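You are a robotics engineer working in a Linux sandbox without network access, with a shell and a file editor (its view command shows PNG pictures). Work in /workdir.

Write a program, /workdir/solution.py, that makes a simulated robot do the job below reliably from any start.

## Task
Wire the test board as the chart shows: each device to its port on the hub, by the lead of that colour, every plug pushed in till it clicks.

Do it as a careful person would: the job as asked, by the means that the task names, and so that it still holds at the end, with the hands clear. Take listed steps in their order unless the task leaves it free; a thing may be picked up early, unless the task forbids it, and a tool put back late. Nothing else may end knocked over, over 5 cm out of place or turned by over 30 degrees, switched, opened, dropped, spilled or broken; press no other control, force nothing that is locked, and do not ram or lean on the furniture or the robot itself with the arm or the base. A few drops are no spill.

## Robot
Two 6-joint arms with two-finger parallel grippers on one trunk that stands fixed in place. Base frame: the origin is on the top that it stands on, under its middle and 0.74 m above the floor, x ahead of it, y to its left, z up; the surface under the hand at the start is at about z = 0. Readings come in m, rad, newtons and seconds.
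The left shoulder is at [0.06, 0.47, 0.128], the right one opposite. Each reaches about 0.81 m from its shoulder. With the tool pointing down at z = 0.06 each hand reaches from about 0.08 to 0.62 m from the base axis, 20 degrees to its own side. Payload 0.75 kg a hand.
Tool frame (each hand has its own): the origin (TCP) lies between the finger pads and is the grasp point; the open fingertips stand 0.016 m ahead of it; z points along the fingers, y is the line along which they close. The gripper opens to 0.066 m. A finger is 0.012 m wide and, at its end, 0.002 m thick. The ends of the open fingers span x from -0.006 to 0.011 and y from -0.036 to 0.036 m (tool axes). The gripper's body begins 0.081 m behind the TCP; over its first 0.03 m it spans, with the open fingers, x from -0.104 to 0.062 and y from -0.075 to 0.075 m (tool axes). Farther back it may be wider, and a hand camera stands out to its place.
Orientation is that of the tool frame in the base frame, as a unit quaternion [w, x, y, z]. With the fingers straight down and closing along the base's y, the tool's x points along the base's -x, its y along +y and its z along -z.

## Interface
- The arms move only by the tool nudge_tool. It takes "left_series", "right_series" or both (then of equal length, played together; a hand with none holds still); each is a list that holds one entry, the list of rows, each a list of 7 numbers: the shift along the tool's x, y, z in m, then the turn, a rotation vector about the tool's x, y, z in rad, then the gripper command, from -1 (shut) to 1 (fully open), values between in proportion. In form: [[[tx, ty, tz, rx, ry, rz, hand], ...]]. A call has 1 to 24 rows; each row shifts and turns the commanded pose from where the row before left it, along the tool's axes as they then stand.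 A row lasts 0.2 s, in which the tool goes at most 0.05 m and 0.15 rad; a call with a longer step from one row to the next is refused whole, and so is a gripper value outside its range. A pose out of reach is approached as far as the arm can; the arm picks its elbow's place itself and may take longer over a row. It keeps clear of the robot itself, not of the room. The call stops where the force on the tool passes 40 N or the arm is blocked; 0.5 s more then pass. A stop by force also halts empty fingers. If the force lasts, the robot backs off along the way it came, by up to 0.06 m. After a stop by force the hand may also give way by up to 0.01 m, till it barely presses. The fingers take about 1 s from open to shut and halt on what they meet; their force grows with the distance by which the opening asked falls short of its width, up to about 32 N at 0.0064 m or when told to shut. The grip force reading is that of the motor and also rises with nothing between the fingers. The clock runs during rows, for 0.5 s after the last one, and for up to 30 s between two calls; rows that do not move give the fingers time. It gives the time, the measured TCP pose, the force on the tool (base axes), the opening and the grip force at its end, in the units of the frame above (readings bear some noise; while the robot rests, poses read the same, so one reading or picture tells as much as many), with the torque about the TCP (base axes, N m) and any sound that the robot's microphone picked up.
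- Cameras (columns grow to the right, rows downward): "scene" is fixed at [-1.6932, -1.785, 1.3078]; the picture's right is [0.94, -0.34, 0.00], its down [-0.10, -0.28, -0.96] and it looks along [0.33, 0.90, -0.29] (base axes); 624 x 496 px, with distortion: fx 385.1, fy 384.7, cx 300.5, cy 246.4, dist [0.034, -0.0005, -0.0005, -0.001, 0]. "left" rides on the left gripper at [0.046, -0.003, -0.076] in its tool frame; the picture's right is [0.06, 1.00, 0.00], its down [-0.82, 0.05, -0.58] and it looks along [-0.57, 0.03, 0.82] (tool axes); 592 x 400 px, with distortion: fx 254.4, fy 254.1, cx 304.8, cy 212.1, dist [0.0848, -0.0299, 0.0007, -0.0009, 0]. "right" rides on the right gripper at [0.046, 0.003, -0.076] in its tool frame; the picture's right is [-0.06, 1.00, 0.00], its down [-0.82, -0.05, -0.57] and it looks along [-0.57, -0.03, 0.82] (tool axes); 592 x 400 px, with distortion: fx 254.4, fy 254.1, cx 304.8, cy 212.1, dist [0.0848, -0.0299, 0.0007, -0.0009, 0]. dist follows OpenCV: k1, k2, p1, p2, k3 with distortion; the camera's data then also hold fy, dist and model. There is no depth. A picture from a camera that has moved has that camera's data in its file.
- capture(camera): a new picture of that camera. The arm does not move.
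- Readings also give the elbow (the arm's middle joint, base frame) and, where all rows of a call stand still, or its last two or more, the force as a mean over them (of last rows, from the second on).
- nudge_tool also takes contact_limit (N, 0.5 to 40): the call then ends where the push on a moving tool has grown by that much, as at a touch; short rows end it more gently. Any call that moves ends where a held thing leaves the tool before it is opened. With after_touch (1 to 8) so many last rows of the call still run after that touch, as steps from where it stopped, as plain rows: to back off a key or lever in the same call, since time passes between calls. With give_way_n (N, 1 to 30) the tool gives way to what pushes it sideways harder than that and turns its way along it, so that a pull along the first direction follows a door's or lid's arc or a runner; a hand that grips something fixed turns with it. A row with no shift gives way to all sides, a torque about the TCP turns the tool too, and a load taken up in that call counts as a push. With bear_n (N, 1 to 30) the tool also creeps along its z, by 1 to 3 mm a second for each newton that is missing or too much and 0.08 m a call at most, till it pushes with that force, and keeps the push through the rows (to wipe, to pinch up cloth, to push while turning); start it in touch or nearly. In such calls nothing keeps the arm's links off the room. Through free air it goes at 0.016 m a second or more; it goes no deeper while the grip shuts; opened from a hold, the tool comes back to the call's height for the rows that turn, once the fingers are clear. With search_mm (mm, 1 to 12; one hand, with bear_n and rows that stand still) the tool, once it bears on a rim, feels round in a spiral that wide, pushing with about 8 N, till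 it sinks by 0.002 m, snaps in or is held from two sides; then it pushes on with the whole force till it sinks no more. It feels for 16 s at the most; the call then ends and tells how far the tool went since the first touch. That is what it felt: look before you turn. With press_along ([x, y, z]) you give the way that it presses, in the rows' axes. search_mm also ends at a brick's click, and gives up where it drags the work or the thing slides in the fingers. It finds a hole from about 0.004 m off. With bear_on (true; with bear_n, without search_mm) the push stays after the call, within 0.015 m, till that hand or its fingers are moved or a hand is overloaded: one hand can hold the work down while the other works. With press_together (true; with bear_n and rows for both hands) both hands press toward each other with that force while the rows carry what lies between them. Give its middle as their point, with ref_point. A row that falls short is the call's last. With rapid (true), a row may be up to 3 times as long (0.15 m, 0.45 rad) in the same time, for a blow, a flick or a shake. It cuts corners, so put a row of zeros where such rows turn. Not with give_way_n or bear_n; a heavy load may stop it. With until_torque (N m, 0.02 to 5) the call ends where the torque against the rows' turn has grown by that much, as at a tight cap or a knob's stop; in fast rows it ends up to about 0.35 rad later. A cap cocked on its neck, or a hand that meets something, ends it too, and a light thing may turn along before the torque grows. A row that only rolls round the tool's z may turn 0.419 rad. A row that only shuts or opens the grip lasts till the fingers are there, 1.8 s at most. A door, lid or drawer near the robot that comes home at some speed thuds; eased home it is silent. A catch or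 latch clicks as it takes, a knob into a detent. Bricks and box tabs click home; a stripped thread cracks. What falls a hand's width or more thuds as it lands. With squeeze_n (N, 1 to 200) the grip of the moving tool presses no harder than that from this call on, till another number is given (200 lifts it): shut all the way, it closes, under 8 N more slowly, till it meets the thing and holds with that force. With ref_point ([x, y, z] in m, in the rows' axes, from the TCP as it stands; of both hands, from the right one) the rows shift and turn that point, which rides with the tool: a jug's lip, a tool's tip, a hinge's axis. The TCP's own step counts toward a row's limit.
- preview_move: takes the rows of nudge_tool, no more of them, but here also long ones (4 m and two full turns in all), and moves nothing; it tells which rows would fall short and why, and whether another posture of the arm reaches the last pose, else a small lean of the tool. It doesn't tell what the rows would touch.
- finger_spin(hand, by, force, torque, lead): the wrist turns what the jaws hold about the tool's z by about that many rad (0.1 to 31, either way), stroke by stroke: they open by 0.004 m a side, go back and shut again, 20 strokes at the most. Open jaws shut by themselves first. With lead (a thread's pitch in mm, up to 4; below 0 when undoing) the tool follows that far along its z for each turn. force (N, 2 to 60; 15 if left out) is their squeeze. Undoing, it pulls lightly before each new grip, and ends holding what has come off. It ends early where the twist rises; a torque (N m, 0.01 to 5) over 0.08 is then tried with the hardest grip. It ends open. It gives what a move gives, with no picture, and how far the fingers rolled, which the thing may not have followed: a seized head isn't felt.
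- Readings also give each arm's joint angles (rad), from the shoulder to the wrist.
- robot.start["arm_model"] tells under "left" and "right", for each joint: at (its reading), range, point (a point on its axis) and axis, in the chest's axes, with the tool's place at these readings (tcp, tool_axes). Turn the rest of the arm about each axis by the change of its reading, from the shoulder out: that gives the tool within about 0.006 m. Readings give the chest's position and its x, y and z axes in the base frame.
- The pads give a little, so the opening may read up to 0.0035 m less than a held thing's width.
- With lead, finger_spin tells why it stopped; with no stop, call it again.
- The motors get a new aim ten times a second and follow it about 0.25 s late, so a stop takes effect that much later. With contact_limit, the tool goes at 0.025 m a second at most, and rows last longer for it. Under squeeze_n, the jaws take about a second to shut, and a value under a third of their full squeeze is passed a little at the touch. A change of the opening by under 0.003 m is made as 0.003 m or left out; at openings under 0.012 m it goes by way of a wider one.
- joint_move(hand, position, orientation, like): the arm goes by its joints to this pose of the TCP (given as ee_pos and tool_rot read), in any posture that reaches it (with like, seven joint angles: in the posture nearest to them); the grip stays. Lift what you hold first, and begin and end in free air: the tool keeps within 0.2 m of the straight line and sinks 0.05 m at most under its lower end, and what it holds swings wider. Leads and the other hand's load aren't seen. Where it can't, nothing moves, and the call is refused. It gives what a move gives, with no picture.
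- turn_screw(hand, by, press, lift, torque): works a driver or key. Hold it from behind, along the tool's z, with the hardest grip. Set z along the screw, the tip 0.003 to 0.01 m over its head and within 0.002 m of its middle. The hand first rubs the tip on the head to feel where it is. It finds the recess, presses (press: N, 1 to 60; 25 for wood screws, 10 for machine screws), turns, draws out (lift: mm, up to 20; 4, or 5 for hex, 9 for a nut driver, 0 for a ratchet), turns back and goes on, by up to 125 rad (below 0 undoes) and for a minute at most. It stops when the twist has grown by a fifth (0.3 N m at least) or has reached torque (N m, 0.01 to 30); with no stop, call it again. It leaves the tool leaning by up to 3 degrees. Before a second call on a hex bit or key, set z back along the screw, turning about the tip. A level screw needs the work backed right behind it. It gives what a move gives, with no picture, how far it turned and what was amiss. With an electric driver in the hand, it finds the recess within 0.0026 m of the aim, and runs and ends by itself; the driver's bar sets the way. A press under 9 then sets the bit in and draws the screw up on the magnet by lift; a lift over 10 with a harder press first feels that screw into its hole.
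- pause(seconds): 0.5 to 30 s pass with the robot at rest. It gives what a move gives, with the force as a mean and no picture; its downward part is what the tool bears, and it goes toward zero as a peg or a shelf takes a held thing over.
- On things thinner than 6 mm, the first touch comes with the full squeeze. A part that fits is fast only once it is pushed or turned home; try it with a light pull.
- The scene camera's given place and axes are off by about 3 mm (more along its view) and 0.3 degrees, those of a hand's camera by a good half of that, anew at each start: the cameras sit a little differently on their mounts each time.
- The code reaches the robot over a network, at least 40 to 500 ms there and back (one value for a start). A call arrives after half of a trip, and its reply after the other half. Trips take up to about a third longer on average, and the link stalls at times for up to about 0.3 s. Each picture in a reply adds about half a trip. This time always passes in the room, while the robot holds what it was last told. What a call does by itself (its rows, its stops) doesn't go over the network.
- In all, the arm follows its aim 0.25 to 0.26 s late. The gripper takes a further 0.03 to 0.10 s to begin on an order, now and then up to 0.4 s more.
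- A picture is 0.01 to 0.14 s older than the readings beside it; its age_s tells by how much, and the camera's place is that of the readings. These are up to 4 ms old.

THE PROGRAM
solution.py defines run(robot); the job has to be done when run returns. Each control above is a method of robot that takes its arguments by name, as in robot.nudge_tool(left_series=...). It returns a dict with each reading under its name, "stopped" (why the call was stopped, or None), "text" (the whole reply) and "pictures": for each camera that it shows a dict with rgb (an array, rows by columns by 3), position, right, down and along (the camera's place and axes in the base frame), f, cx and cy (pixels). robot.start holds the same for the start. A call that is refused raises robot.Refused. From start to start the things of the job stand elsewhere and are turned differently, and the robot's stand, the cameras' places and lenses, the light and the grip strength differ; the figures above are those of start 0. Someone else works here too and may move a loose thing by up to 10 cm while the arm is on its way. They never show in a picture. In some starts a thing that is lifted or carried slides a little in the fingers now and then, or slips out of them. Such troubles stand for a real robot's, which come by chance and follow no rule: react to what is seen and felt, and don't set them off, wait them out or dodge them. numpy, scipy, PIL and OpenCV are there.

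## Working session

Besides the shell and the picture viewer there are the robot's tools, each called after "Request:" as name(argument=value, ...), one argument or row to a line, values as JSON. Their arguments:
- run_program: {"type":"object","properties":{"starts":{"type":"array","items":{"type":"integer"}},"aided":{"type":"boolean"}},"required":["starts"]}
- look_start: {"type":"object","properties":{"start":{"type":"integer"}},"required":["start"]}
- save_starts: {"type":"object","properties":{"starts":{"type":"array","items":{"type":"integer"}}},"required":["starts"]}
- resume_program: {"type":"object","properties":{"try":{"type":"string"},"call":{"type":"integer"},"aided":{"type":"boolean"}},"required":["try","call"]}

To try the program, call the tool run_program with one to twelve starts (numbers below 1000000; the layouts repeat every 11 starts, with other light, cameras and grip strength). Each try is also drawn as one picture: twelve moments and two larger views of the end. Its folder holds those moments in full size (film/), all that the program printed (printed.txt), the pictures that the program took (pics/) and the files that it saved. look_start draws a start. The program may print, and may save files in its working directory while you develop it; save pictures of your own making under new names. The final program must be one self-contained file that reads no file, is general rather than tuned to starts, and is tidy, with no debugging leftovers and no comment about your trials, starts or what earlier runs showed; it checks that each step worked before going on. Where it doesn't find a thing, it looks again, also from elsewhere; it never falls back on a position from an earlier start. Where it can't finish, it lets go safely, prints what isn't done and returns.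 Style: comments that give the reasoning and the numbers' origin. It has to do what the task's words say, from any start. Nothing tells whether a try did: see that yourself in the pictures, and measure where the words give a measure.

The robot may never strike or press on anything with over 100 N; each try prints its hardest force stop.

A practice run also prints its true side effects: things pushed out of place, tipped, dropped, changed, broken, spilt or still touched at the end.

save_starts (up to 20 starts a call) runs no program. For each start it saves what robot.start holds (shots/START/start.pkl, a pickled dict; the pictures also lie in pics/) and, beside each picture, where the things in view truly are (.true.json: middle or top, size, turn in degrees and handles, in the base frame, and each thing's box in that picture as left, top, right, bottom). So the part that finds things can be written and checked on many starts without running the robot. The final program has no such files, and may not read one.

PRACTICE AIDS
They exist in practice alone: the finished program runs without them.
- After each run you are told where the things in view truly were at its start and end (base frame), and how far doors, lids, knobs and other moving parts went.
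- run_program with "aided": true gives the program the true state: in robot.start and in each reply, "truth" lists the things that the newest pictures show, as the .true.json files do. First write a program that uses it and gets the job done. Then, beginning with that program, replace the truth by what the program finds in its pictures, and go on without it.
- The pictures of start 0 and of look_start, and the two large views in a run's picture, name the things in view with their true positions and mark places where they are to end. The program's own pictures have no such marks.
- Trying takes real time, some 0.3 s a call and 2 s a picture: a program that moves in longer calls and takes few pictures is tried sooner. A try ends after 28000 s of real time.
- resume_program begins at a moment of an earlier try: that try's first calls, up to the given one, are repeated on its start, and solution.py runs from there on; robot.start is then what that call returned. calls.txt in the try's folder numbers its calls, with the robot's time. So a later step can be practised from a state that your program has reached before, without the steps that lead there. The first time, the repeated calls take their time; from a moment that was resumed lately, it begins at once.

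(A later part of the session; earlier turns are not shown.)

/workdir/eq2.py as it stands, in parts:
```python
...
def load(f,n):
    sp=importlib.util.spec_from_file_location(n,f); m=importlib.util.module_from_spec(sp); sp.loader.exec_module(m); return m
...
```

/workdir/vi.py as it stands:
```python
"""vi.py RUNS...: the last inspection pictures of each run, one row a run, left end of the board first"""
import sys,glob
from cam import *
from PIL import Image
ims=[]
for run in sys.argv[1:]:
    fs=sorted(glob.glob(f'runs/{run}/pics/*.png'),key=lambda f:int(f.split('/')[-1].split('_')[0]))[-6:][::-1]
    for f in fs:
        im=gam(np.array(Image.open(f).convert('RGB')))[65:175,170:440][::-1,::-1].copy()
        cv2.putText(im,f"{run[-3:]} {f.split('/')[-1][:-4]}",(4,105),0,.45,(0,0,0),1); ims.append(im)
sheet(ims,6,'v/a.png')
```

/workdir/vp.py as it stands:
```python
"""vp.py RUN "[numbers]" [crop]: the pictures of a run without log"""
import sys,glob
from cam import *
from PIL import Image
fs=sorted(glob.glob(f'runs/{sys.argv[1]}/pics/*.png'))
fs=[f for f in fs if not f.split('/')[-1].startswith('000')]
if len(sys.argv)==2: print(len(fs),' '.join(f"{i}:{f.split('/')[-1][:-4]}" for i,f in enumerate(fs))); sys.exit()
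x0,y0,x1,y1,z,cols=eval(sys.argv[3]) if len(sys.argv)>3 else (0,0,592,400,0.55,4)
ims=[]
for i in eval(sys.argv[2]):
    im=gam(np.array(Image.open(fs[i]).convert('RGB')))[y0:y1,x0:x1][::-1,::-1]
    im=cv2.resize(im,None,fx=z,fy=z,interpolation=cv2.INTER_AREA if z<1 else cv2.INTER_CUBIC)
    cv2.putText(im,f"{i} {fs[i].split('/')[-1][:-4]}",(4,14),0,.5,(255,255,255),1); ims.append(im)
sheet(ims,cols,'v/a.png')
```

View /workdir/v/a.png

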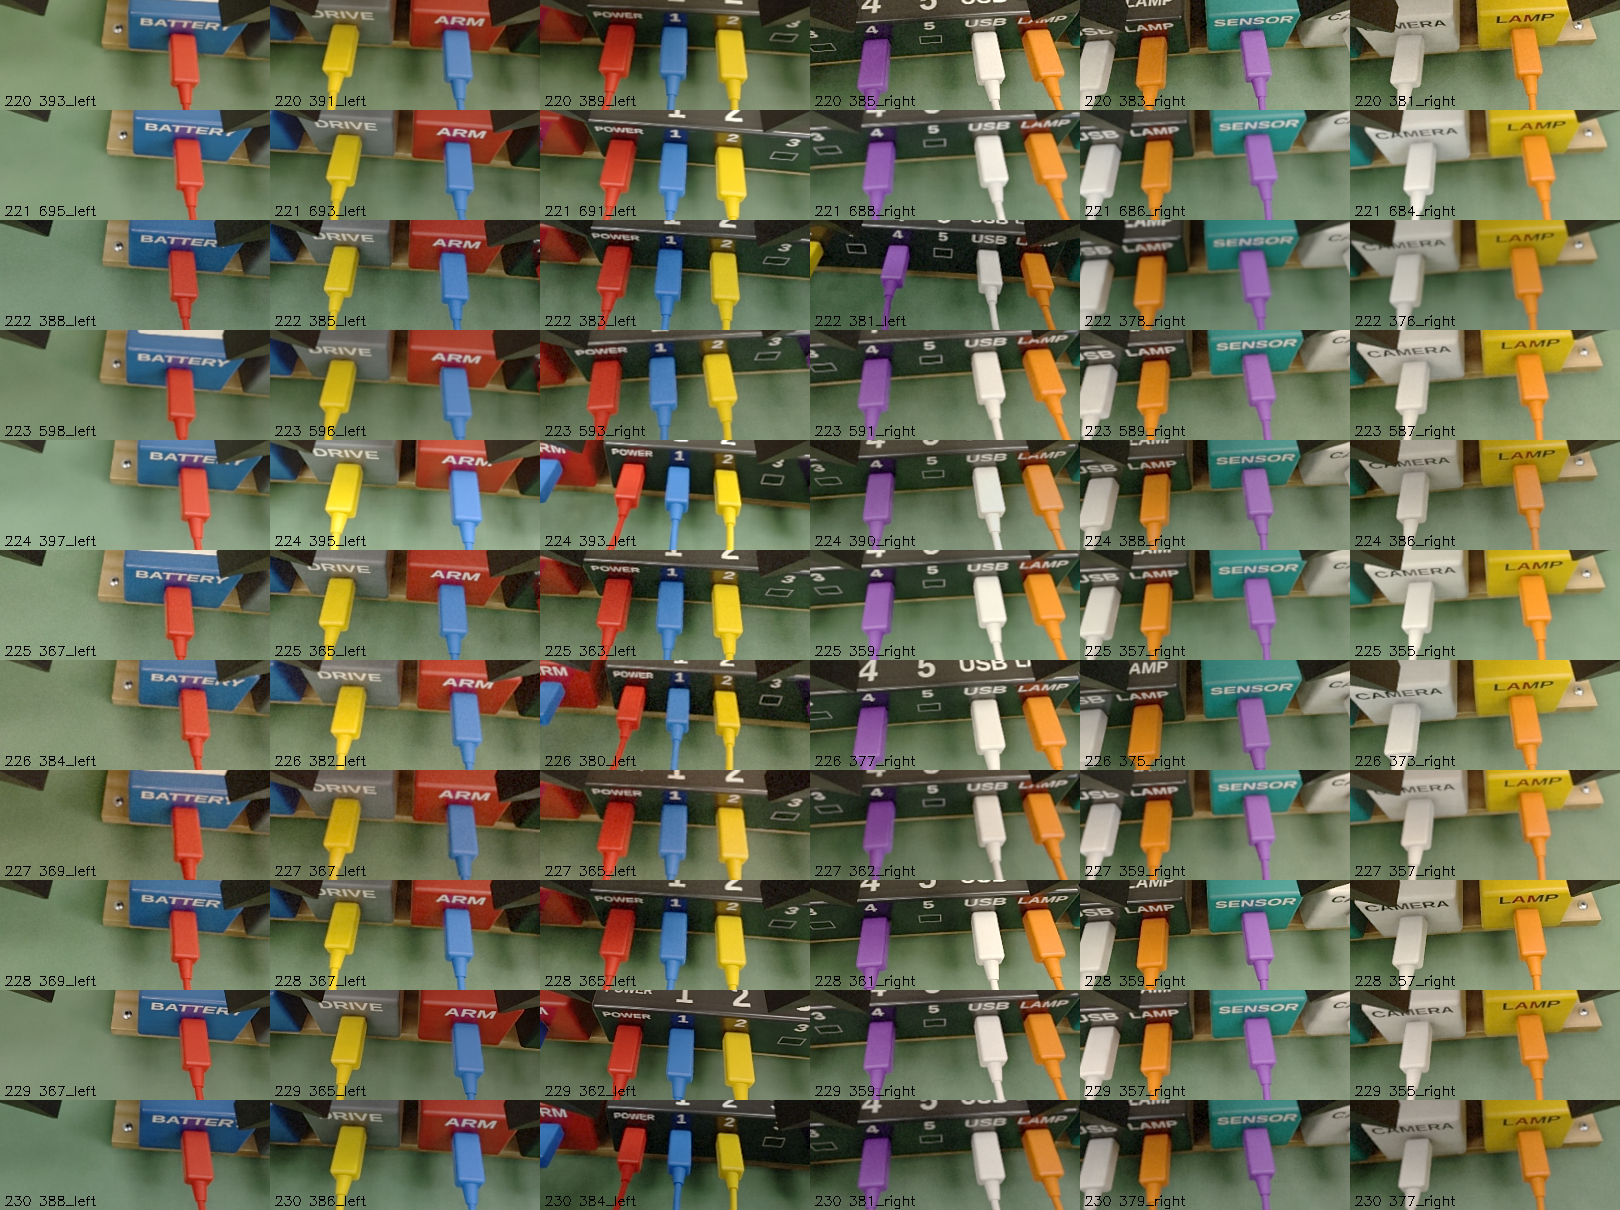

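Request:
run_program(
  starts=[1001,2014,3027,4040,5053,6066,7079,8092,9105,10118,11131],
)

```text
start 1001: the program ran to its end; ended at 735 s after 330 calls; force stops 0; side effects: none; picture: runs/042_start1001/film.png
truly, at the start (base frame, m): red lead middle [0.204, 0.33, 0.003]; red plug middle [0.302, 0.359, 0.007], turned -91.0 degrees; red plug middle [0.3, 0.297, 0.007], turned -91.0 degrees; blue lead middle [0.206, 0.113, 0.003]; blue plug middle [0.3, 0.17, 0.007], turned -97.0 degrees; blue plug middle [0.292, 0.108, 0.007], turned -97.0 degrees; purple lead middle [0.117, -0.026, 0.003]; purple plug middle [0.219, -0.042, 0.007], turned -116.0 degrees; purple plug middle [0.192, -0.098, 0.007], turned -116.0 degrees; white lead middle [0.205, -0.144, 0.003]; white plug middle [0.284, -0.072, 0.007], turned -77.0 degrees; white plug middle [0.298, -0.132, 0.007], turned -77.0 degrees; orange plug middle [0.261, -0.329, 0.007], turned -111.0 degrees; orange plug middle [0.239, -0.387, 0.007], turned -111.0 degrees; wiring chart middle [0.577, -0.059, 0.133], turned -88.0 degrees
truly, at the end (base frame, m): red lead middle [0.251, 0.225, 0.026]; red plug middle [0.331, 0.33, 0.04], turned -90.0 degrees; yellow lead middle [0.249, 0.152, 0.024]; yellow plug middle [0.333, 0.252, 0.04], turned -90.0 degrees; blue lead middle [0.247, 0.106, 0.021]; blue plug middle [0.333, 0.182, 0.04], turned -90.0 degrees; purple lead middle [0.243, -0.099, 0.023]; purple plug middle [0.333, -0.017, 0.04], turned -90.0 degrees; purple plug middle [0.333, -0.182, 0.04], turned -90.0 degrees; white lead middle [0.246, -0.179, 0.021]; white plug middle [0.331, -0.085, 0.04], turned -90.0 degrees; white plug middle [0.331, -0.252, 0.04], turned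 -90.0 degrees; orange lead middle [0.249, -0.221, 0.026]; orange plug middle [0.331, -0.119, 0.039], turned -90.0 degrees; orange plug middle [0.331, -0.324, 0.04], turned -90.0 degrees
All leads are plugged in as the chart shows.

start 2014: the program ran to its end; ended at 1056 s after 639 calls; force stops 0; side effects: none; picture: runs/042_start2014/film.png
truly, at the start (base frame, m): yellow lead middle [0.032, 0.159, 0.003]; purple lead middle [0.123, -0.039, 0.003]; purple plug middle [0.223, -0.017, 0.007], turned -95.0 degrees; purple plug middle [0.218, -0.079, 0.007], turned -95.0 degrees; white lead middle [0.052, -0.21, 0.003]; white plug middle [0.147, -0.246, 0.007], turned -93.0 degrees; orange plug middle [0.214, -0.158, 0.007], turned -69.0 degrees; orange plug middle [0.236, -0.216, 0.007], turned -69.0 degrees; wiring chart middle [0.515, -0.134, 0.133], turned -91.0 degrees
truly, at the end (base frame, m): red lead middle [0.201, 0.224, 0.026]; red plug middle [0.281, 0.33, 0.04], turned -90.0 degrees; yellow lead middle [0.199, 0.152, 0.024]; yellow plug middle [0.283, 0.252, 0.04], turned -90.0 degrees; blue lead middle [0.209, 0.099, 0.022]; blue plug middle [0.283, 0.182, 0.04], turned -90.0 degrees; purple lead middle [0.193, -0.1, 0.022]; purple plug middle [0.283, -0.182, 0.04], turned -90.0 degrees; white lead middle [0.194, -0.169, 0.02]; white plug middle [0.281, -0.085, 0.04], turned -90.0 degrees; white plug middle [0.281, -0.252, 0.04], turned -90.0 degrees; orange lead middle [0.207, -0.233, 0.021]; orange plug middle [0.281, -0.119, 0.04], turned -90.0 degrees; orange plug middle [0.281, -0.324, 0.04], turned -90.0 degrees; wiring chart middle [0.515, -0.134, 0.133], turned -91.0 degrees
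All leads are plugged in as the chart shows.

start 3027: the program ran to its end; ended at 739 s after 330 calls; force stops 0; side effects: none; picture: runs/042_start3027/film.png
truly, at the start (base frame, m): red lead middle [0.173, 0.322, 0.004]; red plug middle [0.258, 0.374, 0.007], turned -77.0 degrees; red plug middle [0.277, 0.314, 0.007], turned -81.0 degrees; yellow lead middle [0.166, 0.284, 0.004]; yellow plug middle [0.267, 0.255, 0.007], turned -119.0 degrees; yellow plug middle [0.231, 0.208, 0.007], turned -122.0 degrees; blue lead middle [0.242, 0.178, 0.003]; blue plug middle [0.343, 0.213, 0.007], turned -116.0 degrees; blue plug middle [0.317, 0.157, 0.007], turned -116.0 degrees; purple lead middle [0.205, -0.047, 0.003]; purple plug middle [0.3, -0.007, 0.007], turned -85.0 degrees; purple plug middle [0.305, -0.069, 0.007], turned -85.0 degrees; white lead middle [0.174, -0.128, 0.003]; white plug middle [0.273, -0.105, 0.007], turned -94.0 degrees; white plug middle [0.268, -0.166, 0.007], turned -94.0 degrees; orange lead middle [0.185, -0.228, 0.003]
truly, at the end (base frame, m): red lead middle [0.301, 0.275, 0.027]; red plug middle [0.381, 0.38, 0.04], turned -90.0 degrees; yellow lead middle [0.299, 0.202, 0.025]; yellow plug middle [0.383, 0.302, 0.04], turned -90.0 degrees; blue plug middle [0.383, 0.232, 0.04], turned -90.0 degrees; purple lead middle [0.294, -0.049, 0.02]; purple plug middle [0.383, 0.033, 0.04], turned -90.0 degrees; white lead middle [0.294, -0.118, 0.022]; orange lead middle [0.299, -0.171, 0.026]; orange plug middle [0.381, -0.274, 0.04], turned -90.0 degrees
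All leads are plugged in as the chart shows.

start 4040: the program ran to its end; ended at 1098 s after 488 calls; force stops 0; side effects: none; picture: runs/042_start4040/film.png
truly, at the start (base frame, m): red lead middle [0.042, 0.211, 0.003]; red plug middle [0.137, 0.247, 0.007], turned -87.0 degrees; red plug middle [0.14, 0.185, 0.007], turned -87.0 degrees; yellow lead middle [0.13, 0.079, 0.003]; yellow plug middle [0.22, 0.131, 0.007], turned -77.0 degrees; yellow plug middle [0.233, 0.07, 0.007], turned -77.0 degrees; blue lead middle [0.121, -0.022, 0.003]; blue plug middle [0.215, 0.02, 0.007], turned -83.0 degrees; blue plug middle [0.223, -0.041, 0.007], turned -83.0 degrees; purple lead middle [0.125, -0.117, 0.003]; purple plug middle [0.228, -0.123, 0.007], turned -111.0 degrees; purple plug middle [0.206, -0.181, 0.007], turned -111.0 degrees; white lead middle [0.137, -0.307, 0.003]; white plug middle [0.231, -0.282, 0.007], turned -93.0 degrees; white plug middle [0.228, -0.344, 0.007], turned -93.0 degrees; orange lead middle [-0.026, -0.318, 0.003]
truly, at the end (base frame, m): red lead middle [0.2, 0.125, 0.028]; red plug middle [0.281, 0.23, 0.041], turned -90.0 degrees; red plug middle [0.281, 0.019, 0.039], turned -90.0 degrees; yellow lead middle [0.199, 0.052, 0.024]; yellow plug middle [0.283, 0.152, 0.04], turned -90.0 degrees; yellow plug middle [0.283, -0.049, 0.04], turned -90.0 degrees; blue lead middle [0.188, 0.031, 0.02]; blue plug middle [0.283, 0.082, 0.04], turned -88.0 degrees; blue plug middle [0.283, -0.015, 0.04], turned -90.0 degrees; purple lead middle [0.193, -0.199, 0.022]; purple plug middle [0.283, -0.117, 0.04], turned -90.0 degrees; purple plug middle [0.283, -0.282, 0.04], turned -90.0 degrees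; white lead middle [0.195, -0.268, 0.02]; white plug middle [0.281, -0.185, 0.04], turned -90.0 degrees; white plug middle [0.281, -0.352, 0.04], turned -90.0 degrees; orange lead middle [0.199, -0.321, 0.027]
All leads are plugged in as the chart shows.

start 5053: the program ran to its end; ended at 833 s after 360 calls; force stops 0; side effects: none; picture: runs/042_start5053/film.png
truly, at the start (base frame, m): red lead middle [0.355, 0.307, 0.003]; yellow lead middle [0.255, 0.152, 0.003]; yellow plug middle [0.356, 0.175, 0.007], turned -95.0 degrees; yellow plug middle [0.351, 0.113, 0.007], turned -95.0 degrees; blue lead middle [0.249, -0.014, 0.004]; blue plug middle [0.348, 0.014, 0.007], turned -92.0 degrees; blue plug middle [0.347, -0.048, 0.007], turned -92.0 degrees; purple lead middle [0.35, -0.039, 0.003]; purple plug middle [0.448, -0.006, 0.007], turned -89.0 degrees; purple plug middle [0.449, -0.068, 0.007], turned -89.0 degrees; white lead middle [0.263, -0.172, 0.003]; white plug middle [0.361, -0.198, 0.007], turned -123.0 degrees; white plug middle [0.328, -0.25, 0.007], turned -123.0 degrees; orange lead middle [0.281, -0.373, 0.003]; orange plug middle [0.379, -0.347, 0.007], turned -93.0 degrees; orange plug middle [0.376, -0.409, 0.007], turned -93.0 degrees
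truly, at the end (base frame, m): red lead middle [0.4, 0.175, 0.028]; red plug middle [0.481, 0.28, 0.04], turned -91.0 degrees; yellow lead middle [0.399, 0.102, 0.025]; yellow plug middle [0.483, 0.202, 0.04], turned -90.0 degrees; blue plug middle [0.483, 0.132, 0.04], turned -90.0 degrees; purple lead middle [0.393, -0.15, 0.024]; purple plug middle [0.483, -0.232, 0.04], turned -90.0 degrees; white lead middle [0.394, -0.219, 0.021]; white plug middle [0.481, -0.135, 0.04], turned -90.0 degrees; white plug middle [0.481, -0.302, 0.04], turned -90.0 degrees; orange lead middle [0.4, -0.271, 0.025]; orange plug middle [0.481, -0.374, 0.04], turned -90.0 degrees
All leads are plugged in as the chart shows.

start 6066: the program ran to its end; ended at 730 s after 344 calls; force stops 0; side effects: none; picture: runs/042_start6066/film.png
truly, at the start (base frame, m): red lead middle [0.137, 0.321, 0.003]; yellow lead middle [0.158, 0.205, 0.003]; yellow plug middle [0.25, 0.251, 0.007], turned -81.0 degrees; yellow plug middle [0.26, 0.19, 0.007], turned -81.0 degrees; blue lead middle [0.155, 0.083, 0.003]; blue plug middle [0.25, 0.121, 0.007], turned -85.0 degrees; blue plug middle [0.255, 0.059, 0.007], turned -85.0 degrees; purple lead middle [0.12, -0.039, 0.003]; purple plug middle [0.219, -0.011, 0.007], turned -92.0 degrees; purple plug middle [0.218, -0.073, 0.007], turned -92.0 degrees; white lead middle [0.155, -0.172, 0.003]; white plug middle [0.245, -0.123, 0.007], turned -79.0 degrees; white plug middle [0.256, -0.184, 0.007], turned -79.0 degrees; orange lead middle [0.137, -0.288, 0.003]; orange plug middle [0.218, -0.227, 0.007], turned -70.0 degrees; orange plug middle [0.238, -0.285, 0.007], turned -70.0 degrees
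truly, at the end (base frame, m): red lead middle [0.251, 0.275, 0.024]; red plug middle [0.33, 0.38, 0.04], turned -89.0 degrees; yellow lead middle [0.25, 0.202, 0.021]; yellow plug middle [0.333, 0.302, 0.04], turned -90.0 degrees; blue lead middle [0.237, 0.184, 0.022]; blue plug middle [0.333, 0.232, 0.04], turned -90.0 degrees; purple lead middle [0.244, -0.049, 0.021]; purple plug middle [0.333, -0.132, 0.04], turned -90.0 degrees; white lead middle [0.244, -0.118, 0.022]; white plug middle [0.331, -0.035, 0.04], turned -90.0 degrees; white plug middle [0.331, -0.202, 0.04], turned -90.0 degrees; orange lead middle [0.249, -0.172, 0.026]; orange plug middle [0.331, -0.069, 0.04], turned -89.0 degrees; orange plug middle [0.331, -0.274, 0.04], turned -90.0 degrees; wiring chart middle [0.565, 0.108, 0.133], turned -91.0 degrees
All leads are plugged in as the chart shows.

start 7079: the program ran to its end; ended at 835 s after 352 calls; force stops 0; side effects: none; picture: runs/042_start7079/film.png
truly, at the start (base frame, m): red lead middle [0.341, 0.274, 0.003]; yellow lead middle [0.338, 0.165, 0.003]; yellow plug middle [0.441, 0.179, 0.007], turned -100.0 degrees; yellow plug middle [0.43, 0.118, 0.007], turned -100.0 degrees; blue lead middle [0.333, -0.015, 0.003]; blue plug middle [0.411, 0.054, 0.007], turned -66.0 degrees; blue plug middle [0.436, -0.003, 0.007], turned -66.0 degrees; purple lead middle [0.268, -0.125, 0.003]; purple plug middle [0.367, -0.097, 0.007], turned -92.0 degrees; purple plug middle [0.365, -0.159, 0.007], turned -92.0 degrees; white lead middle [0.332, -0.198, 0.003]; white plug middle [0.437, -0.202, 0.007], turned -117.0 degrees; white plug middle [0.409, -0.258, 0.007], turned -117.0 degrees; orange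 lead middle [0.311, -0.382, 0.003]; orange plug middle [0.402, -0.336, 0.007], turned -81.0 degrees; orange plug middle [0.411, -0.398, 0.007], turned -81.0 degrees
truly, at the end (base frame, m): red lead middle [0.4, 0.175, 0.028]; red plug middle [0.481, 0.28, 0.04], turned -90.0 degrees; yellow lead middle [0.398, 0.102, 0.026]; yellow plug middle [0.483, 0.202, 0.04], turned -90.0 degrees; yellow plug middle [0.483, 0.001, 0.04], turned -90.0 degrees; blue lead middle [0.388, 0.084, 0.02]; blue plug middle [0.483, 0.132, 0.04], turned -90.0 degrees; purple lead middle [0.393, -0.15, 0.023]; purple plug middle [0.483, -0.067, 0.04], turned -90.0 degrees; purple plug middle [0.483, -0.232, 0.04], turned -90.0 degrees; white lead middle [0.394, -0.224, 0.021]; white plug middle [0.481, -0.135, 0.04], turned -90.0 degrees; white plug middle [0.481, -0.302, 0.04], turned -90.0 degrees; orange lead middle [0.399, -0.271, 0.027]; orange plug middle [0.481, -0.169, 0.04], turned -89.0 degrees; orange plug middle [0.481, -0.374, 0.04], turned -90.0 degrees
All leads are plugged in as the chart shows.

start 8092: the program ran to its end; ended at 746 s after 345 calls; force stops 0; side effects: none; picture: runs/042_start8092/film.png
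truly, at the start (base frame, m): purple lead middle [0.187, -0.055, 0.003]; purple plug middle [0.287, -0.029, 0.007], turned -93.0 degrees; purple plug middle [0.284, -0.091, 0.007], turned -93.0 degrees; white lead middle [0.081, -0.233, 0.003]; orange lead middle [0.127, -0.245, 0.004]; wiring chart middle [0.565, -0.016, 0.133], turned -90.0 degrees
truly, at the end (base frame, m): red lead middle [0.251, 0.225, 0.024]; red plug middle [0.331, 0.33, 0.04], turned -89.0 degrees; yellow lead middle [0.249, 0.152, 0.024]; yellow plug middle [0.333, 0.252, 0.04], turned -90.0 degrees; blue lead middle [0.237, 0.134, 0.023]; blue plug middle [0.333, 0.182, 0.04], turned -90.0 degrees; purple lead middle [0.244, -0.1, 0.021]; purple plug middle [0.333, -0.182, 0.04], turned -90.0 degrees; white lead middle [0.243, -0.169, 0.022]; white plug middle [0.331, -0.085, 0.04], turned -90.0 degrees; white plug middle [0.331, -0.252, 0.04], turned -90.0 degrees; orange lead middle [0.249, -0.222, 0.028]; orange plug middle [0.331, -0.119, 0.041], turned -89.0 degrees; orange plug middle [0.331, -0.324, 0.04], turned -90.0 degrees
All leads are plugged in as the chart shows.

start 9105: the program ran to its end; ended at 735 s after 358 calls; force stops 0; side effects: none; picture: runs/042_start9105/film.png
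truly, at the start (base frame, m): red lead middle [0.253, 0.33, 0.003]; red plug middle [0.354, 0.345, 0.007], turned -99.0 degrees; red plug middle [0.344, 0.284, 0.007], turned -99.0 degrees; yellow plug middle [0.248, 0.199, 0.007], turned -109.0 degrees; yellow plug middle [0.227, 0.14, 0.007], turned -109.0 degrees; blue lead middle [0.195, 0.042, 0.003]; blue plug middle [0.295, 0.068, 0.007], turned -93.0 degrees; blue plug middle [0.292, 0.006, 0.007], turned -93.0 degrees; purple lead middle [0.228, -0.052, 0.003]; purple plug middle [0.331, -0.042, 0.007], turned -102.0 degrees; purple plug middle [0.318, -0.102, 0.007], turned -102.0 degrees; white lead middle [0.142, -0.172, 0.003]; orange lead middle [0.23, -0.228, 0.003]; orange plug middle [0.336, -0.212, 0.007], turned -121.0 degrees; orange plug middle [0.304, -0.265, 0.007], turned -121.0 degrees; wiring chart middle [0.641, 0.04, 0.133], turned -90.0 degrees
truly, at the end (base frame, m): red lead middle [0.301, 0.225, 0.025]; red plug middle [0.381, 0.33, 0.04], turned -90.0 degrees; yellow lead middle [0.3, 0.152, 0.022]; yellow plug middle [0.383, 0.252, 0.04], turned -90.0 degrees; blue plug middle [0.383, 0.182, 0.04], turned -90.0 degrees; purple lead middle [0.293, -0.098, 0.022]; white lead middle [0.293, -0.167, 0.022]; white plug middle [0.381, -0.085, 0.04], turned -90.0 degrees; orange lead middle [0.304, -0.231, 0.025]; orange plug middle [0.381, -0.119, 0.04], turned -89.0 degrees; orange plug middle [0.381, -0.324, 0.04], turned -90.0 degrees
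All leads are plugged in as the chart shows.

start 10118: the program ran to its end; ended at 753 s after 341 calls; force stops 0; side effects: none; picture: runs/042_start10118/film.png
truly, at the start (base frame, m): red lead middle [0.283, 0.356, 0.003]; red plug middle [0.376, 0.397, 0.007], turned -85.0 degrees; red plug middle [0.382, 0.335, 0.007], turned -84.0 degrees; yellow lead middle [0.226, 0.167, 0.003]; yellow plug middle [0.327, 0.19, 0.007], turned -95.0 degrees; yellow plug middle [0.322, 0.128, 0.007], turned -95.0 degrees; blue lead middle [0.298, 0.151, 0.004]; blue plug middle [0.401, 0.165, 0.007], turned -101.0 degrees; blue plug middle [0.389, 0.104, 0.007], turned -101.0 degrees; purple lead middle [0.234, -0.038, 0.003]; purple plug middle [0.337, -0.03, 0.007], turned -103.0 degrees; purple plug middle [0.324, -0.09, 0.007], turned -103.0 degrees; white lead middle [0.252, -0.212, 0.003]; white plug middle [0.339, -0.16, 0.007], turned -77.0 degrees; white plug middle [0.353, -0.22, 0.007], turned -77.0 degrees; orange lead middle [0.303, -0.396, 0.003]
truly, at the end (base frame, m): red lead middle [0.35, 0.225, 0.027]; red plug middle [0.431, 0.33, 0.04], turned -90.0 degrees; yellow lead middle [0.349, 0.152, 0.024]; yellow plug middle [0.433, 0.252, 0.04], turned -90.0 degrees; blue lead middle [0.338, 0.132, 0.02]; blue plug middle [0.433, 0.182, 0.04], turned -90.0 degrees; purple lead middle [0.344, -0.1, 0.02]; purple plug middle [0.433, -0.182, 0.04], turned -90.0 degrees; white lead middle [0.343, -0.168, 0.022]; white plug middle [0.431, -0.085, 0.04], turned -89.0 degrees; white plug middle [0.431, -0.252, 0.04], turned -91.0 degrees; orange lead middle [0.349, -0.221, 0.026]; orange plug middle [0.431, -0.119, 0.04],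 turned -89.0 degrees; orange plug middle [0.431, -0.324, 0.04], turned -90.0 degrees
All leads are plugged in as the chart shows.

start 11131: the program ran to its end; ended at 804 s after 337 calls; force stops 0; side effects: none; picture: runs/042_start11131/film.png
truly, at the start (base frame, m): red lead middle [0.205, 0.238, 0.003]; red plug middle [0.307, 0.247, 0.007], turned -103.0 degrees; red plug middle [0.293, 0.187, 0.007], turned -103.0 degrees; yellow lead middle [0.191, 0.107, 0.003]; yellow plug middle [0.293, 0.124, 0.007], turned -98.0 degrees; yellow plug middle [0.285, 0.063, 0.007], turned -97.0 degrees; blue lead middle [0.17, -0.009, 0.003]; blue plug middle [0.27, 0.018, 0.007], turned -92.0 degrees; blue plug middle [0.267, -0.044, 0.007], turned -92.0 degrees; purple lead middle [0.222, -0.128, 0.003]; purple plug middle [0.317, -0.089, 0.007], turned -86.0 degrees; purple plug middle [0.322, -0.151, 0.007], turned -86.0 degrees; white lead middle [0.259, -0.257, 0.003]; white plug middle [0.357, -0.23, 0.007], turned -93.0 degrees; white plug middle [0.354, -0.292, 0.007], turned -93.0 degrees; orange lead middle [0.266, -0.513, 0.003]
truly, at the end (base frame, m): red lead middle [0.3, 0.125, 0.028]; red plug middle [0.381, 0.23, 0.04], turned -90.0 degrees; yellow lead middle [0.299, 0.052, 0.024]; yellow plug middle [0.383, 0.152, 0.04], turned -90.0 degrees; blue plug middle [0.383, 0.082, 0.04], turned -90.0 degrees; purple lead middle [0.293, -0.2, 0.024]; purple plug middle [0.383, -0.282, 0.04], turned -90.0 degrees; white lead middle [0.294, -0.268, 0.021]; white plug middle [0.381, -0.185, 0.04], turned -90.0 degrees; white plug middle [0.381, -0.352, 0.04], turned -90.0 degrees; orange lead middle [0.3, -0.321, 0.024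]; orange plug middle [0.381, -0.424, 0.04], turned -90.0 degrees
All leads are plugged in as the chart shows.
```

```bash
cd /workdir; cmp solution.py old/solution_041_clean.py && echo same; for r in runs/041_* runs/042_*; do echo -n "$(basename $r):$(ls $r/pics/*.png | wc -l) "; done; echo; grep -n -i -E "#.*(trial|\bstart [0-9]|earlier run|layout|tried|debug|practice)|open\(" solution.py
```

```text
same
041_start220:65 041_start221:75 041_start222:67 041_start223:83 041_start224:68 041_start225:60 041_start226:64 041_start227:62 041_start228:66 041_start229:63 041_start230:65 042_start1001:65 042_start10118:61 042_start11131:64 042_start2014:69 042_start3027:65 042_start4040:79 042_start5053:69 042_start6066:62 042_start7079:67 042_start8092:62 042_start9105:66 
792:        # The hub's sockets repeat every 34 mm, so a rough guess is also tried to either side.
```

```bash
cd /workdir && python vi.py 042_start{1001,2014,3027,4040,5053,6066,7079,8092,9105,10118,11131}; cp v/a.png v/insp.png
cat > /tmp/cnt.py <<'EOF'
# counts, per try, the pictures taken with the fingers shut (a plug in hand before a socket) and half open (before a grip)
import glob,json,numpy as np
from PIL import Image
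for r in sorted(glob.glob('/workdir/runs/04[12]_*')):
    fs=sorted(glob.glob(r+'/pics/*.png'),key=lambda f:int(f.split('/')[-1].split('_')[0]))
    fs=[f for f in fs if not f.split('/')[-1].startswith('000')]
    kinds=''
    for f in fs:
        a=np.array(Image.open(f).convert('RGB')).astype(float)
        d=lambda x0,x1: np.median(a[190:215,x0:x1].max(-1))
        g=lambda x0,x1: np.median(a[165:185,x0:x1].max(-1))
        shut=max(g(268,280),g(336,348))<45
        half=max(g(225,245),g(372,392))<45
        kinds+='F' if shut else 'h' if half else '.'
    print(r[-14:],kinds.count('F'),kinds.count('h'),kinds)
EOF
python /tmp/cnt.py
```

```text
s/041_start220 16 13 .........F...F...hFFhF.hF..hF.hF..hFFhF.hF.hF..hF.hh..hF...F..
s/041_start221 9 6 ................hF..hF..hF..hF.hF.hF..F...F......................F......
s/041_start222 15 14 ................hF.FhF.hF.hF.h.hF..hF.hF.hF.hF.h.hF.hF..hF..FF..
s/041_start223 17 18 ................hFF.hF.hF.hh.h.hF.hF..hF.hF.hF.hF.hF.hF......hF..hF.hFF.hF......
s/041_start224 11 12 ..................h..hF.hF..hF.hF..hFFhFFFhF.h..h.h......hF......
s/041_start225 12 12 ..............hF.hF.hF..hF.hF.hF.hF.hF.hF.hF.hF..hF......
s/041_start226 12 9 ...................hF.FF.h.hF..F...F.hF.hF.hF.hF.hF..hF......
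s/041_start227 11 11 ................hF..h..hF.h...F.hFFhF.hF.hF.hF.hF..hF......
s/041_start228 13 14 ................hF.hF.hF.hF.hF.hF.h.hF..hF.hF.h..hF.hF.hF...F..
s/041_start229 9 8 h..............F..F..F..F..F...F.h...hF.h..h.h..h...h...FF..
s/041_start230 13 17 ...........hh...hF.hF.h..hh.hF.hF.hh..FF.FF.hF..hF.hFhhF..hF..
/042_start1001 7 0 ..................FF.F.............FF...........F......F......
042_start10118 8 11 h........F.....F..F.h..h......h..hF..hF.hF.hF.hF..hh......
042_start11131 10 10 ................F.hF.hF.hh.h..hF..h..FF.hF..F..h...F.hF......
/042_start2014 12 7 .................F...F...F...F..F..F.hF.hF.hF.hF..h....hF.hF......
/042_start3027 4 5 ....................hF...........h.....hF..F......h...hF......
/042_start4040 13 15 .........F......hF.hFF.hFhh.hh.hF..hF.hF.hF.hF..F......hF..hF........h......
/042_start5053 12 5 ...................F.hF..F...F......FF.FFF.F.h..h..h..F...hF......
/042_start6066 9 12 ................h..h..hF..h..hF.hF.hF.hF.hF.hF.hF..hF......
/042_start7079 9 8 ................F.hF.h..h..h..h...hF.hF..F..F..F..F.....hF......
/042_start8092 2 2 ......................F....F.............h..h..............
/042_start9105 5 6 ................h..h..hF.....F.h........hF..F.....F..h.........
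```

View /workdir/v/insp.png

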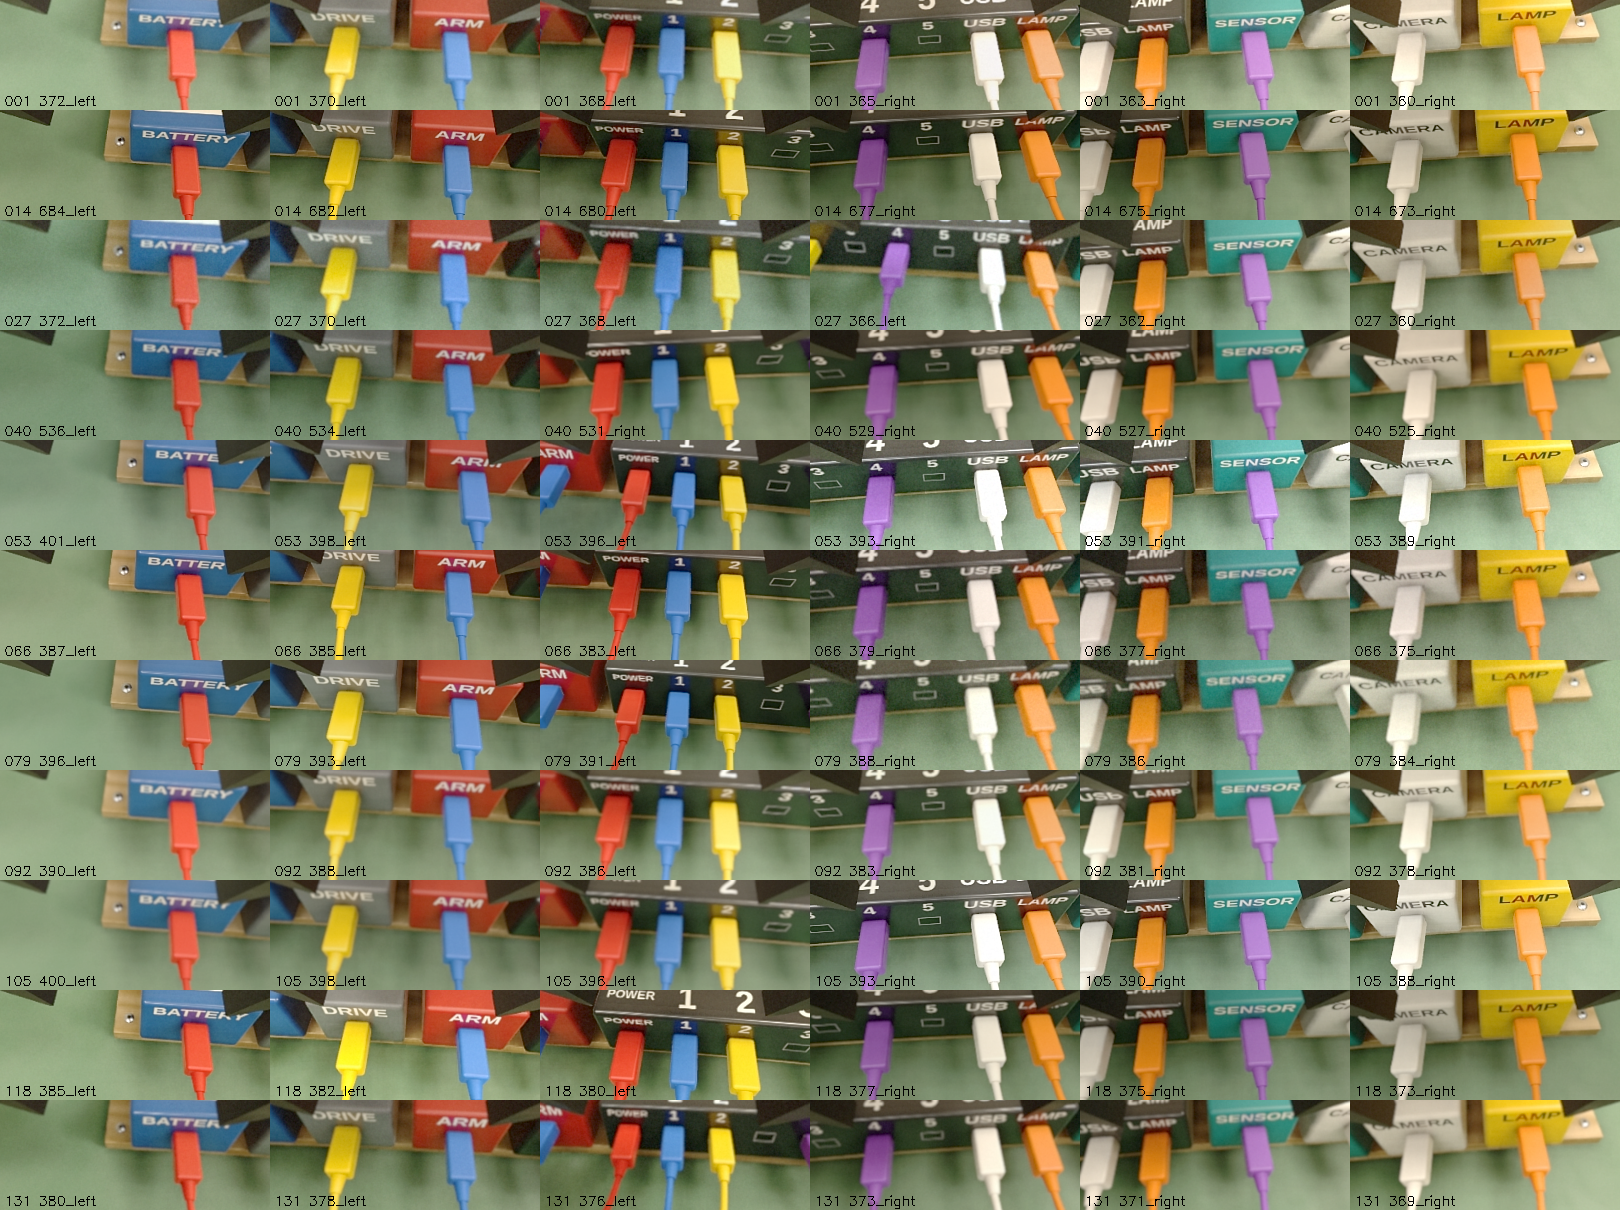

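```bash
cd /workdir && cat > /tmp/cnt.py <<'EOF'
import glob,json,numpy as np
for r in sorted(glob.glob('/workdir/runs/04[12]_*')):
    fs=sorted(glob.glob(r+'/pics/*.json'),key=lambda f:int(f.split('/')[-1].split('_')[0]))
    fs=[f for f in fs if not f.split('/')[-1].startswith('000') and 'true' not in f]
    z=[json.load(open(f))['position'][2] for f in fs]
    k=''.join('F' if v<0.148 else 'h' if v<0.178 else '.' for v in z[9:])
    print(r.split('start')[1].rjust(5),k.count('F'),k.count('h'),k)
EOF
python /tmp/cnt.py
```

```text
  220 18 6 ........FF.FF.hF..hF.FF..FF.hF.FF.hF..hF.FF..hF......
  221 15 11 .......FF..FF..hF..hF.hF.hF.hF..FF.h....hF.hF..h....hF.hF......
  222 15 11 .......FF..FF.hF.hF.h.hF..FF.hF.hF.hF.h.hF.hF..hF......
  223 27 9 .......hFF.hF.FF.FF.F.FF.hF..hF.FF.FF.hF.hF.FF.h....FF..hF.hFF.FF......
  224 18 7 .........hF.FF.hF..hF.hF..hF.FF..hF.hF.F.FF.FF..FF......
  225 16 8 .....hF.FF.hF..FF.hF.hF.hF.hF.FF.FF.hF..hF......
  226 19 6 .......hF.hF.FF.F.FF.FF..hF.FF.FF.hF.hF.hF..FF......
  227 13 11 .......hF..hF.hF.hF.hF.hF.hF.FF.hF.hF.hF..hF......
  228 16 10 .......hF.hF.FF.FF.hF.hF.h.hF..hF.hF.h..hF.FF.FF......
  229 20 5 .....FF.FF.hF.hF.FF..hF.hF..hF.FF.F.FF.FF..FF......
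  230 18 8 .......hF.hF.hF.Fh.hF.hF..FF.FF.FF.FF..FF.hF.hF......
 1001 18 6 ........FF.FF.hF..hF.FF..FF.hF.FF.hF..hF.FF..hF......
10118 20 4 .....FF.FF.hF.hF.FF..hF.FF..hF.FF.FF.FF..FF......
11131 18 8 ......hF.hF.hF.Fh.hF.hF..FF.FF.FF.FF..FF.hF.hF......
 2014 15 10 .......FF..FF..hF..hF.hF.hF.hF.FF.hF.hF..h....hF.hF......
 3027 15 10 .......FF..FF.hF..hF.hF.FF.hF.hF.hF.h.hF.hF..hF......
 4040 21 6 .......FF.FFF.FF.F.FF.hF..hF.FF.FF.FF.hF.h....hF..hF...............
 5053 17 8 .........hF.FF.hF..hF.hF..hF.hF..hF.hF.F..FF.FF..FF......
 6066 16 8 .......hF.FF.hF..FF.hF.hF.hF.hF.FF.FF.hF..hF......
 7079 20 7 ......hF.hF.FF.F..FF.FF..hF.FF.FF.hF.hF.hF.hF..FF......
 8092 14 10 .......hF..hF.hF.FF.hF.hF.hF.hF.hF.hF.hF..FF......
 9105 17 9 .......hF.hF.FF.FF.hF.hF.h.hF..FF.hF.h..hF.FF.FF......
```

```bash
cd /workdir && python vp.py 042_start4040 "[19,20,21]+list(range(59,76))" "(0,0,592,400,0.55,5)"; cp v/a.png v/b.png; python vp.py 041_start223 "[16,17,18,69,70,71]" "(100,60,500,400,0.65,6)"
```

```text
(no output)
```

View /workdir/v/b.png

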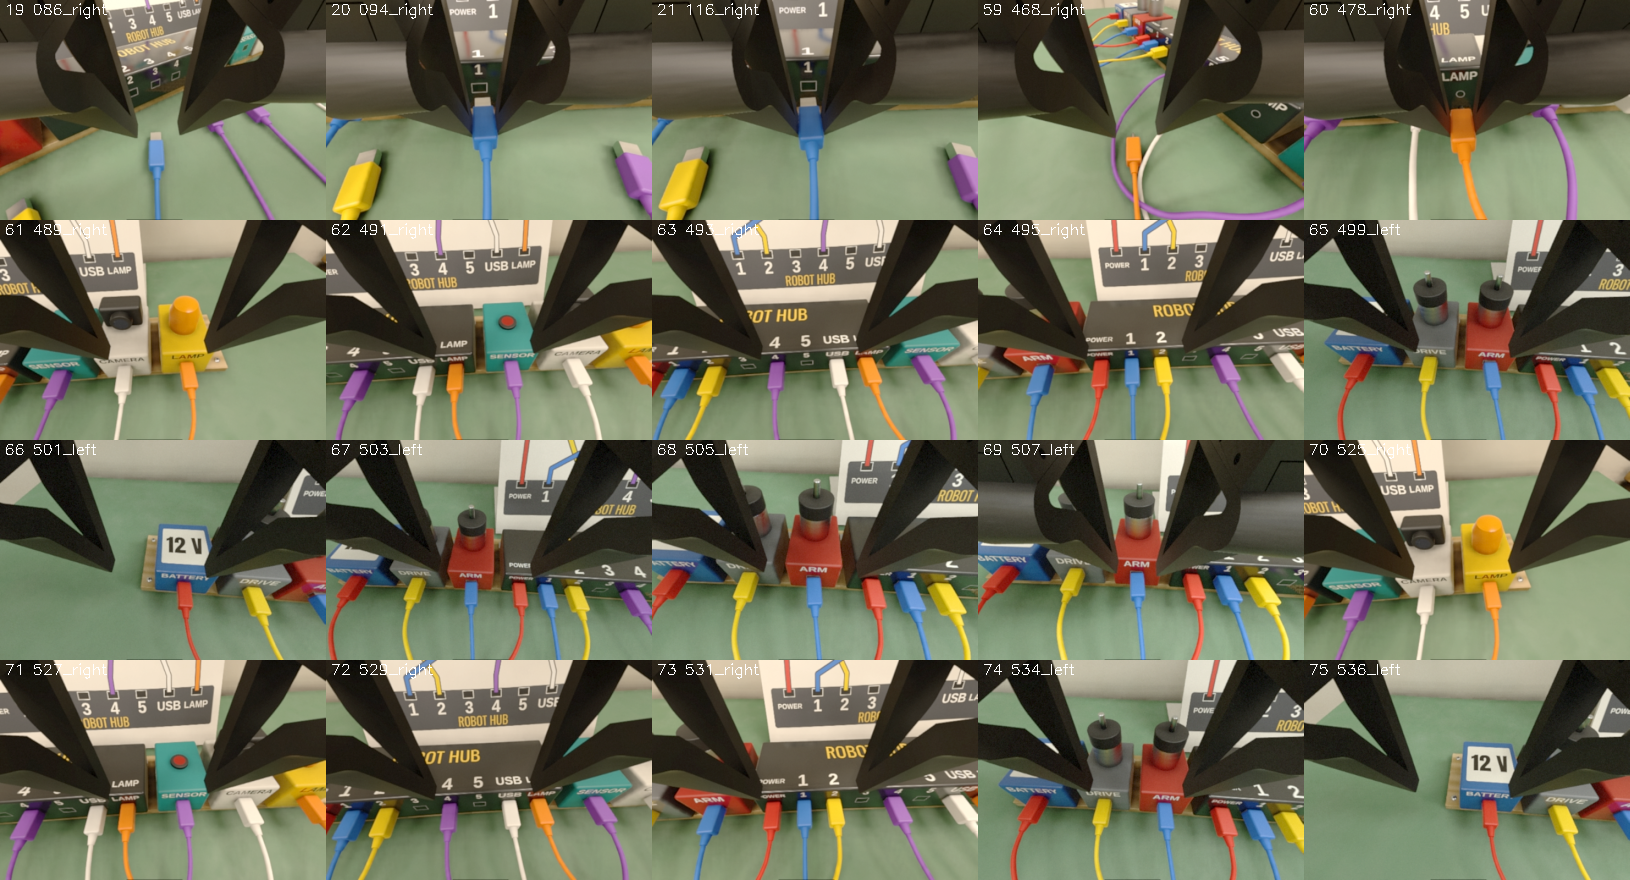

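View /workdir/v/a.png

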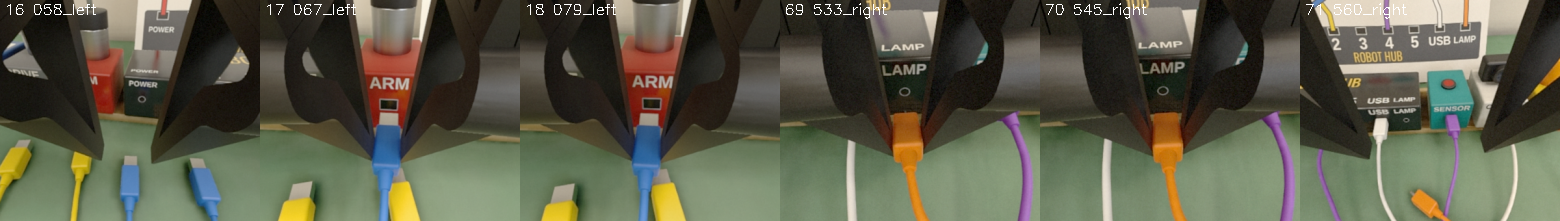

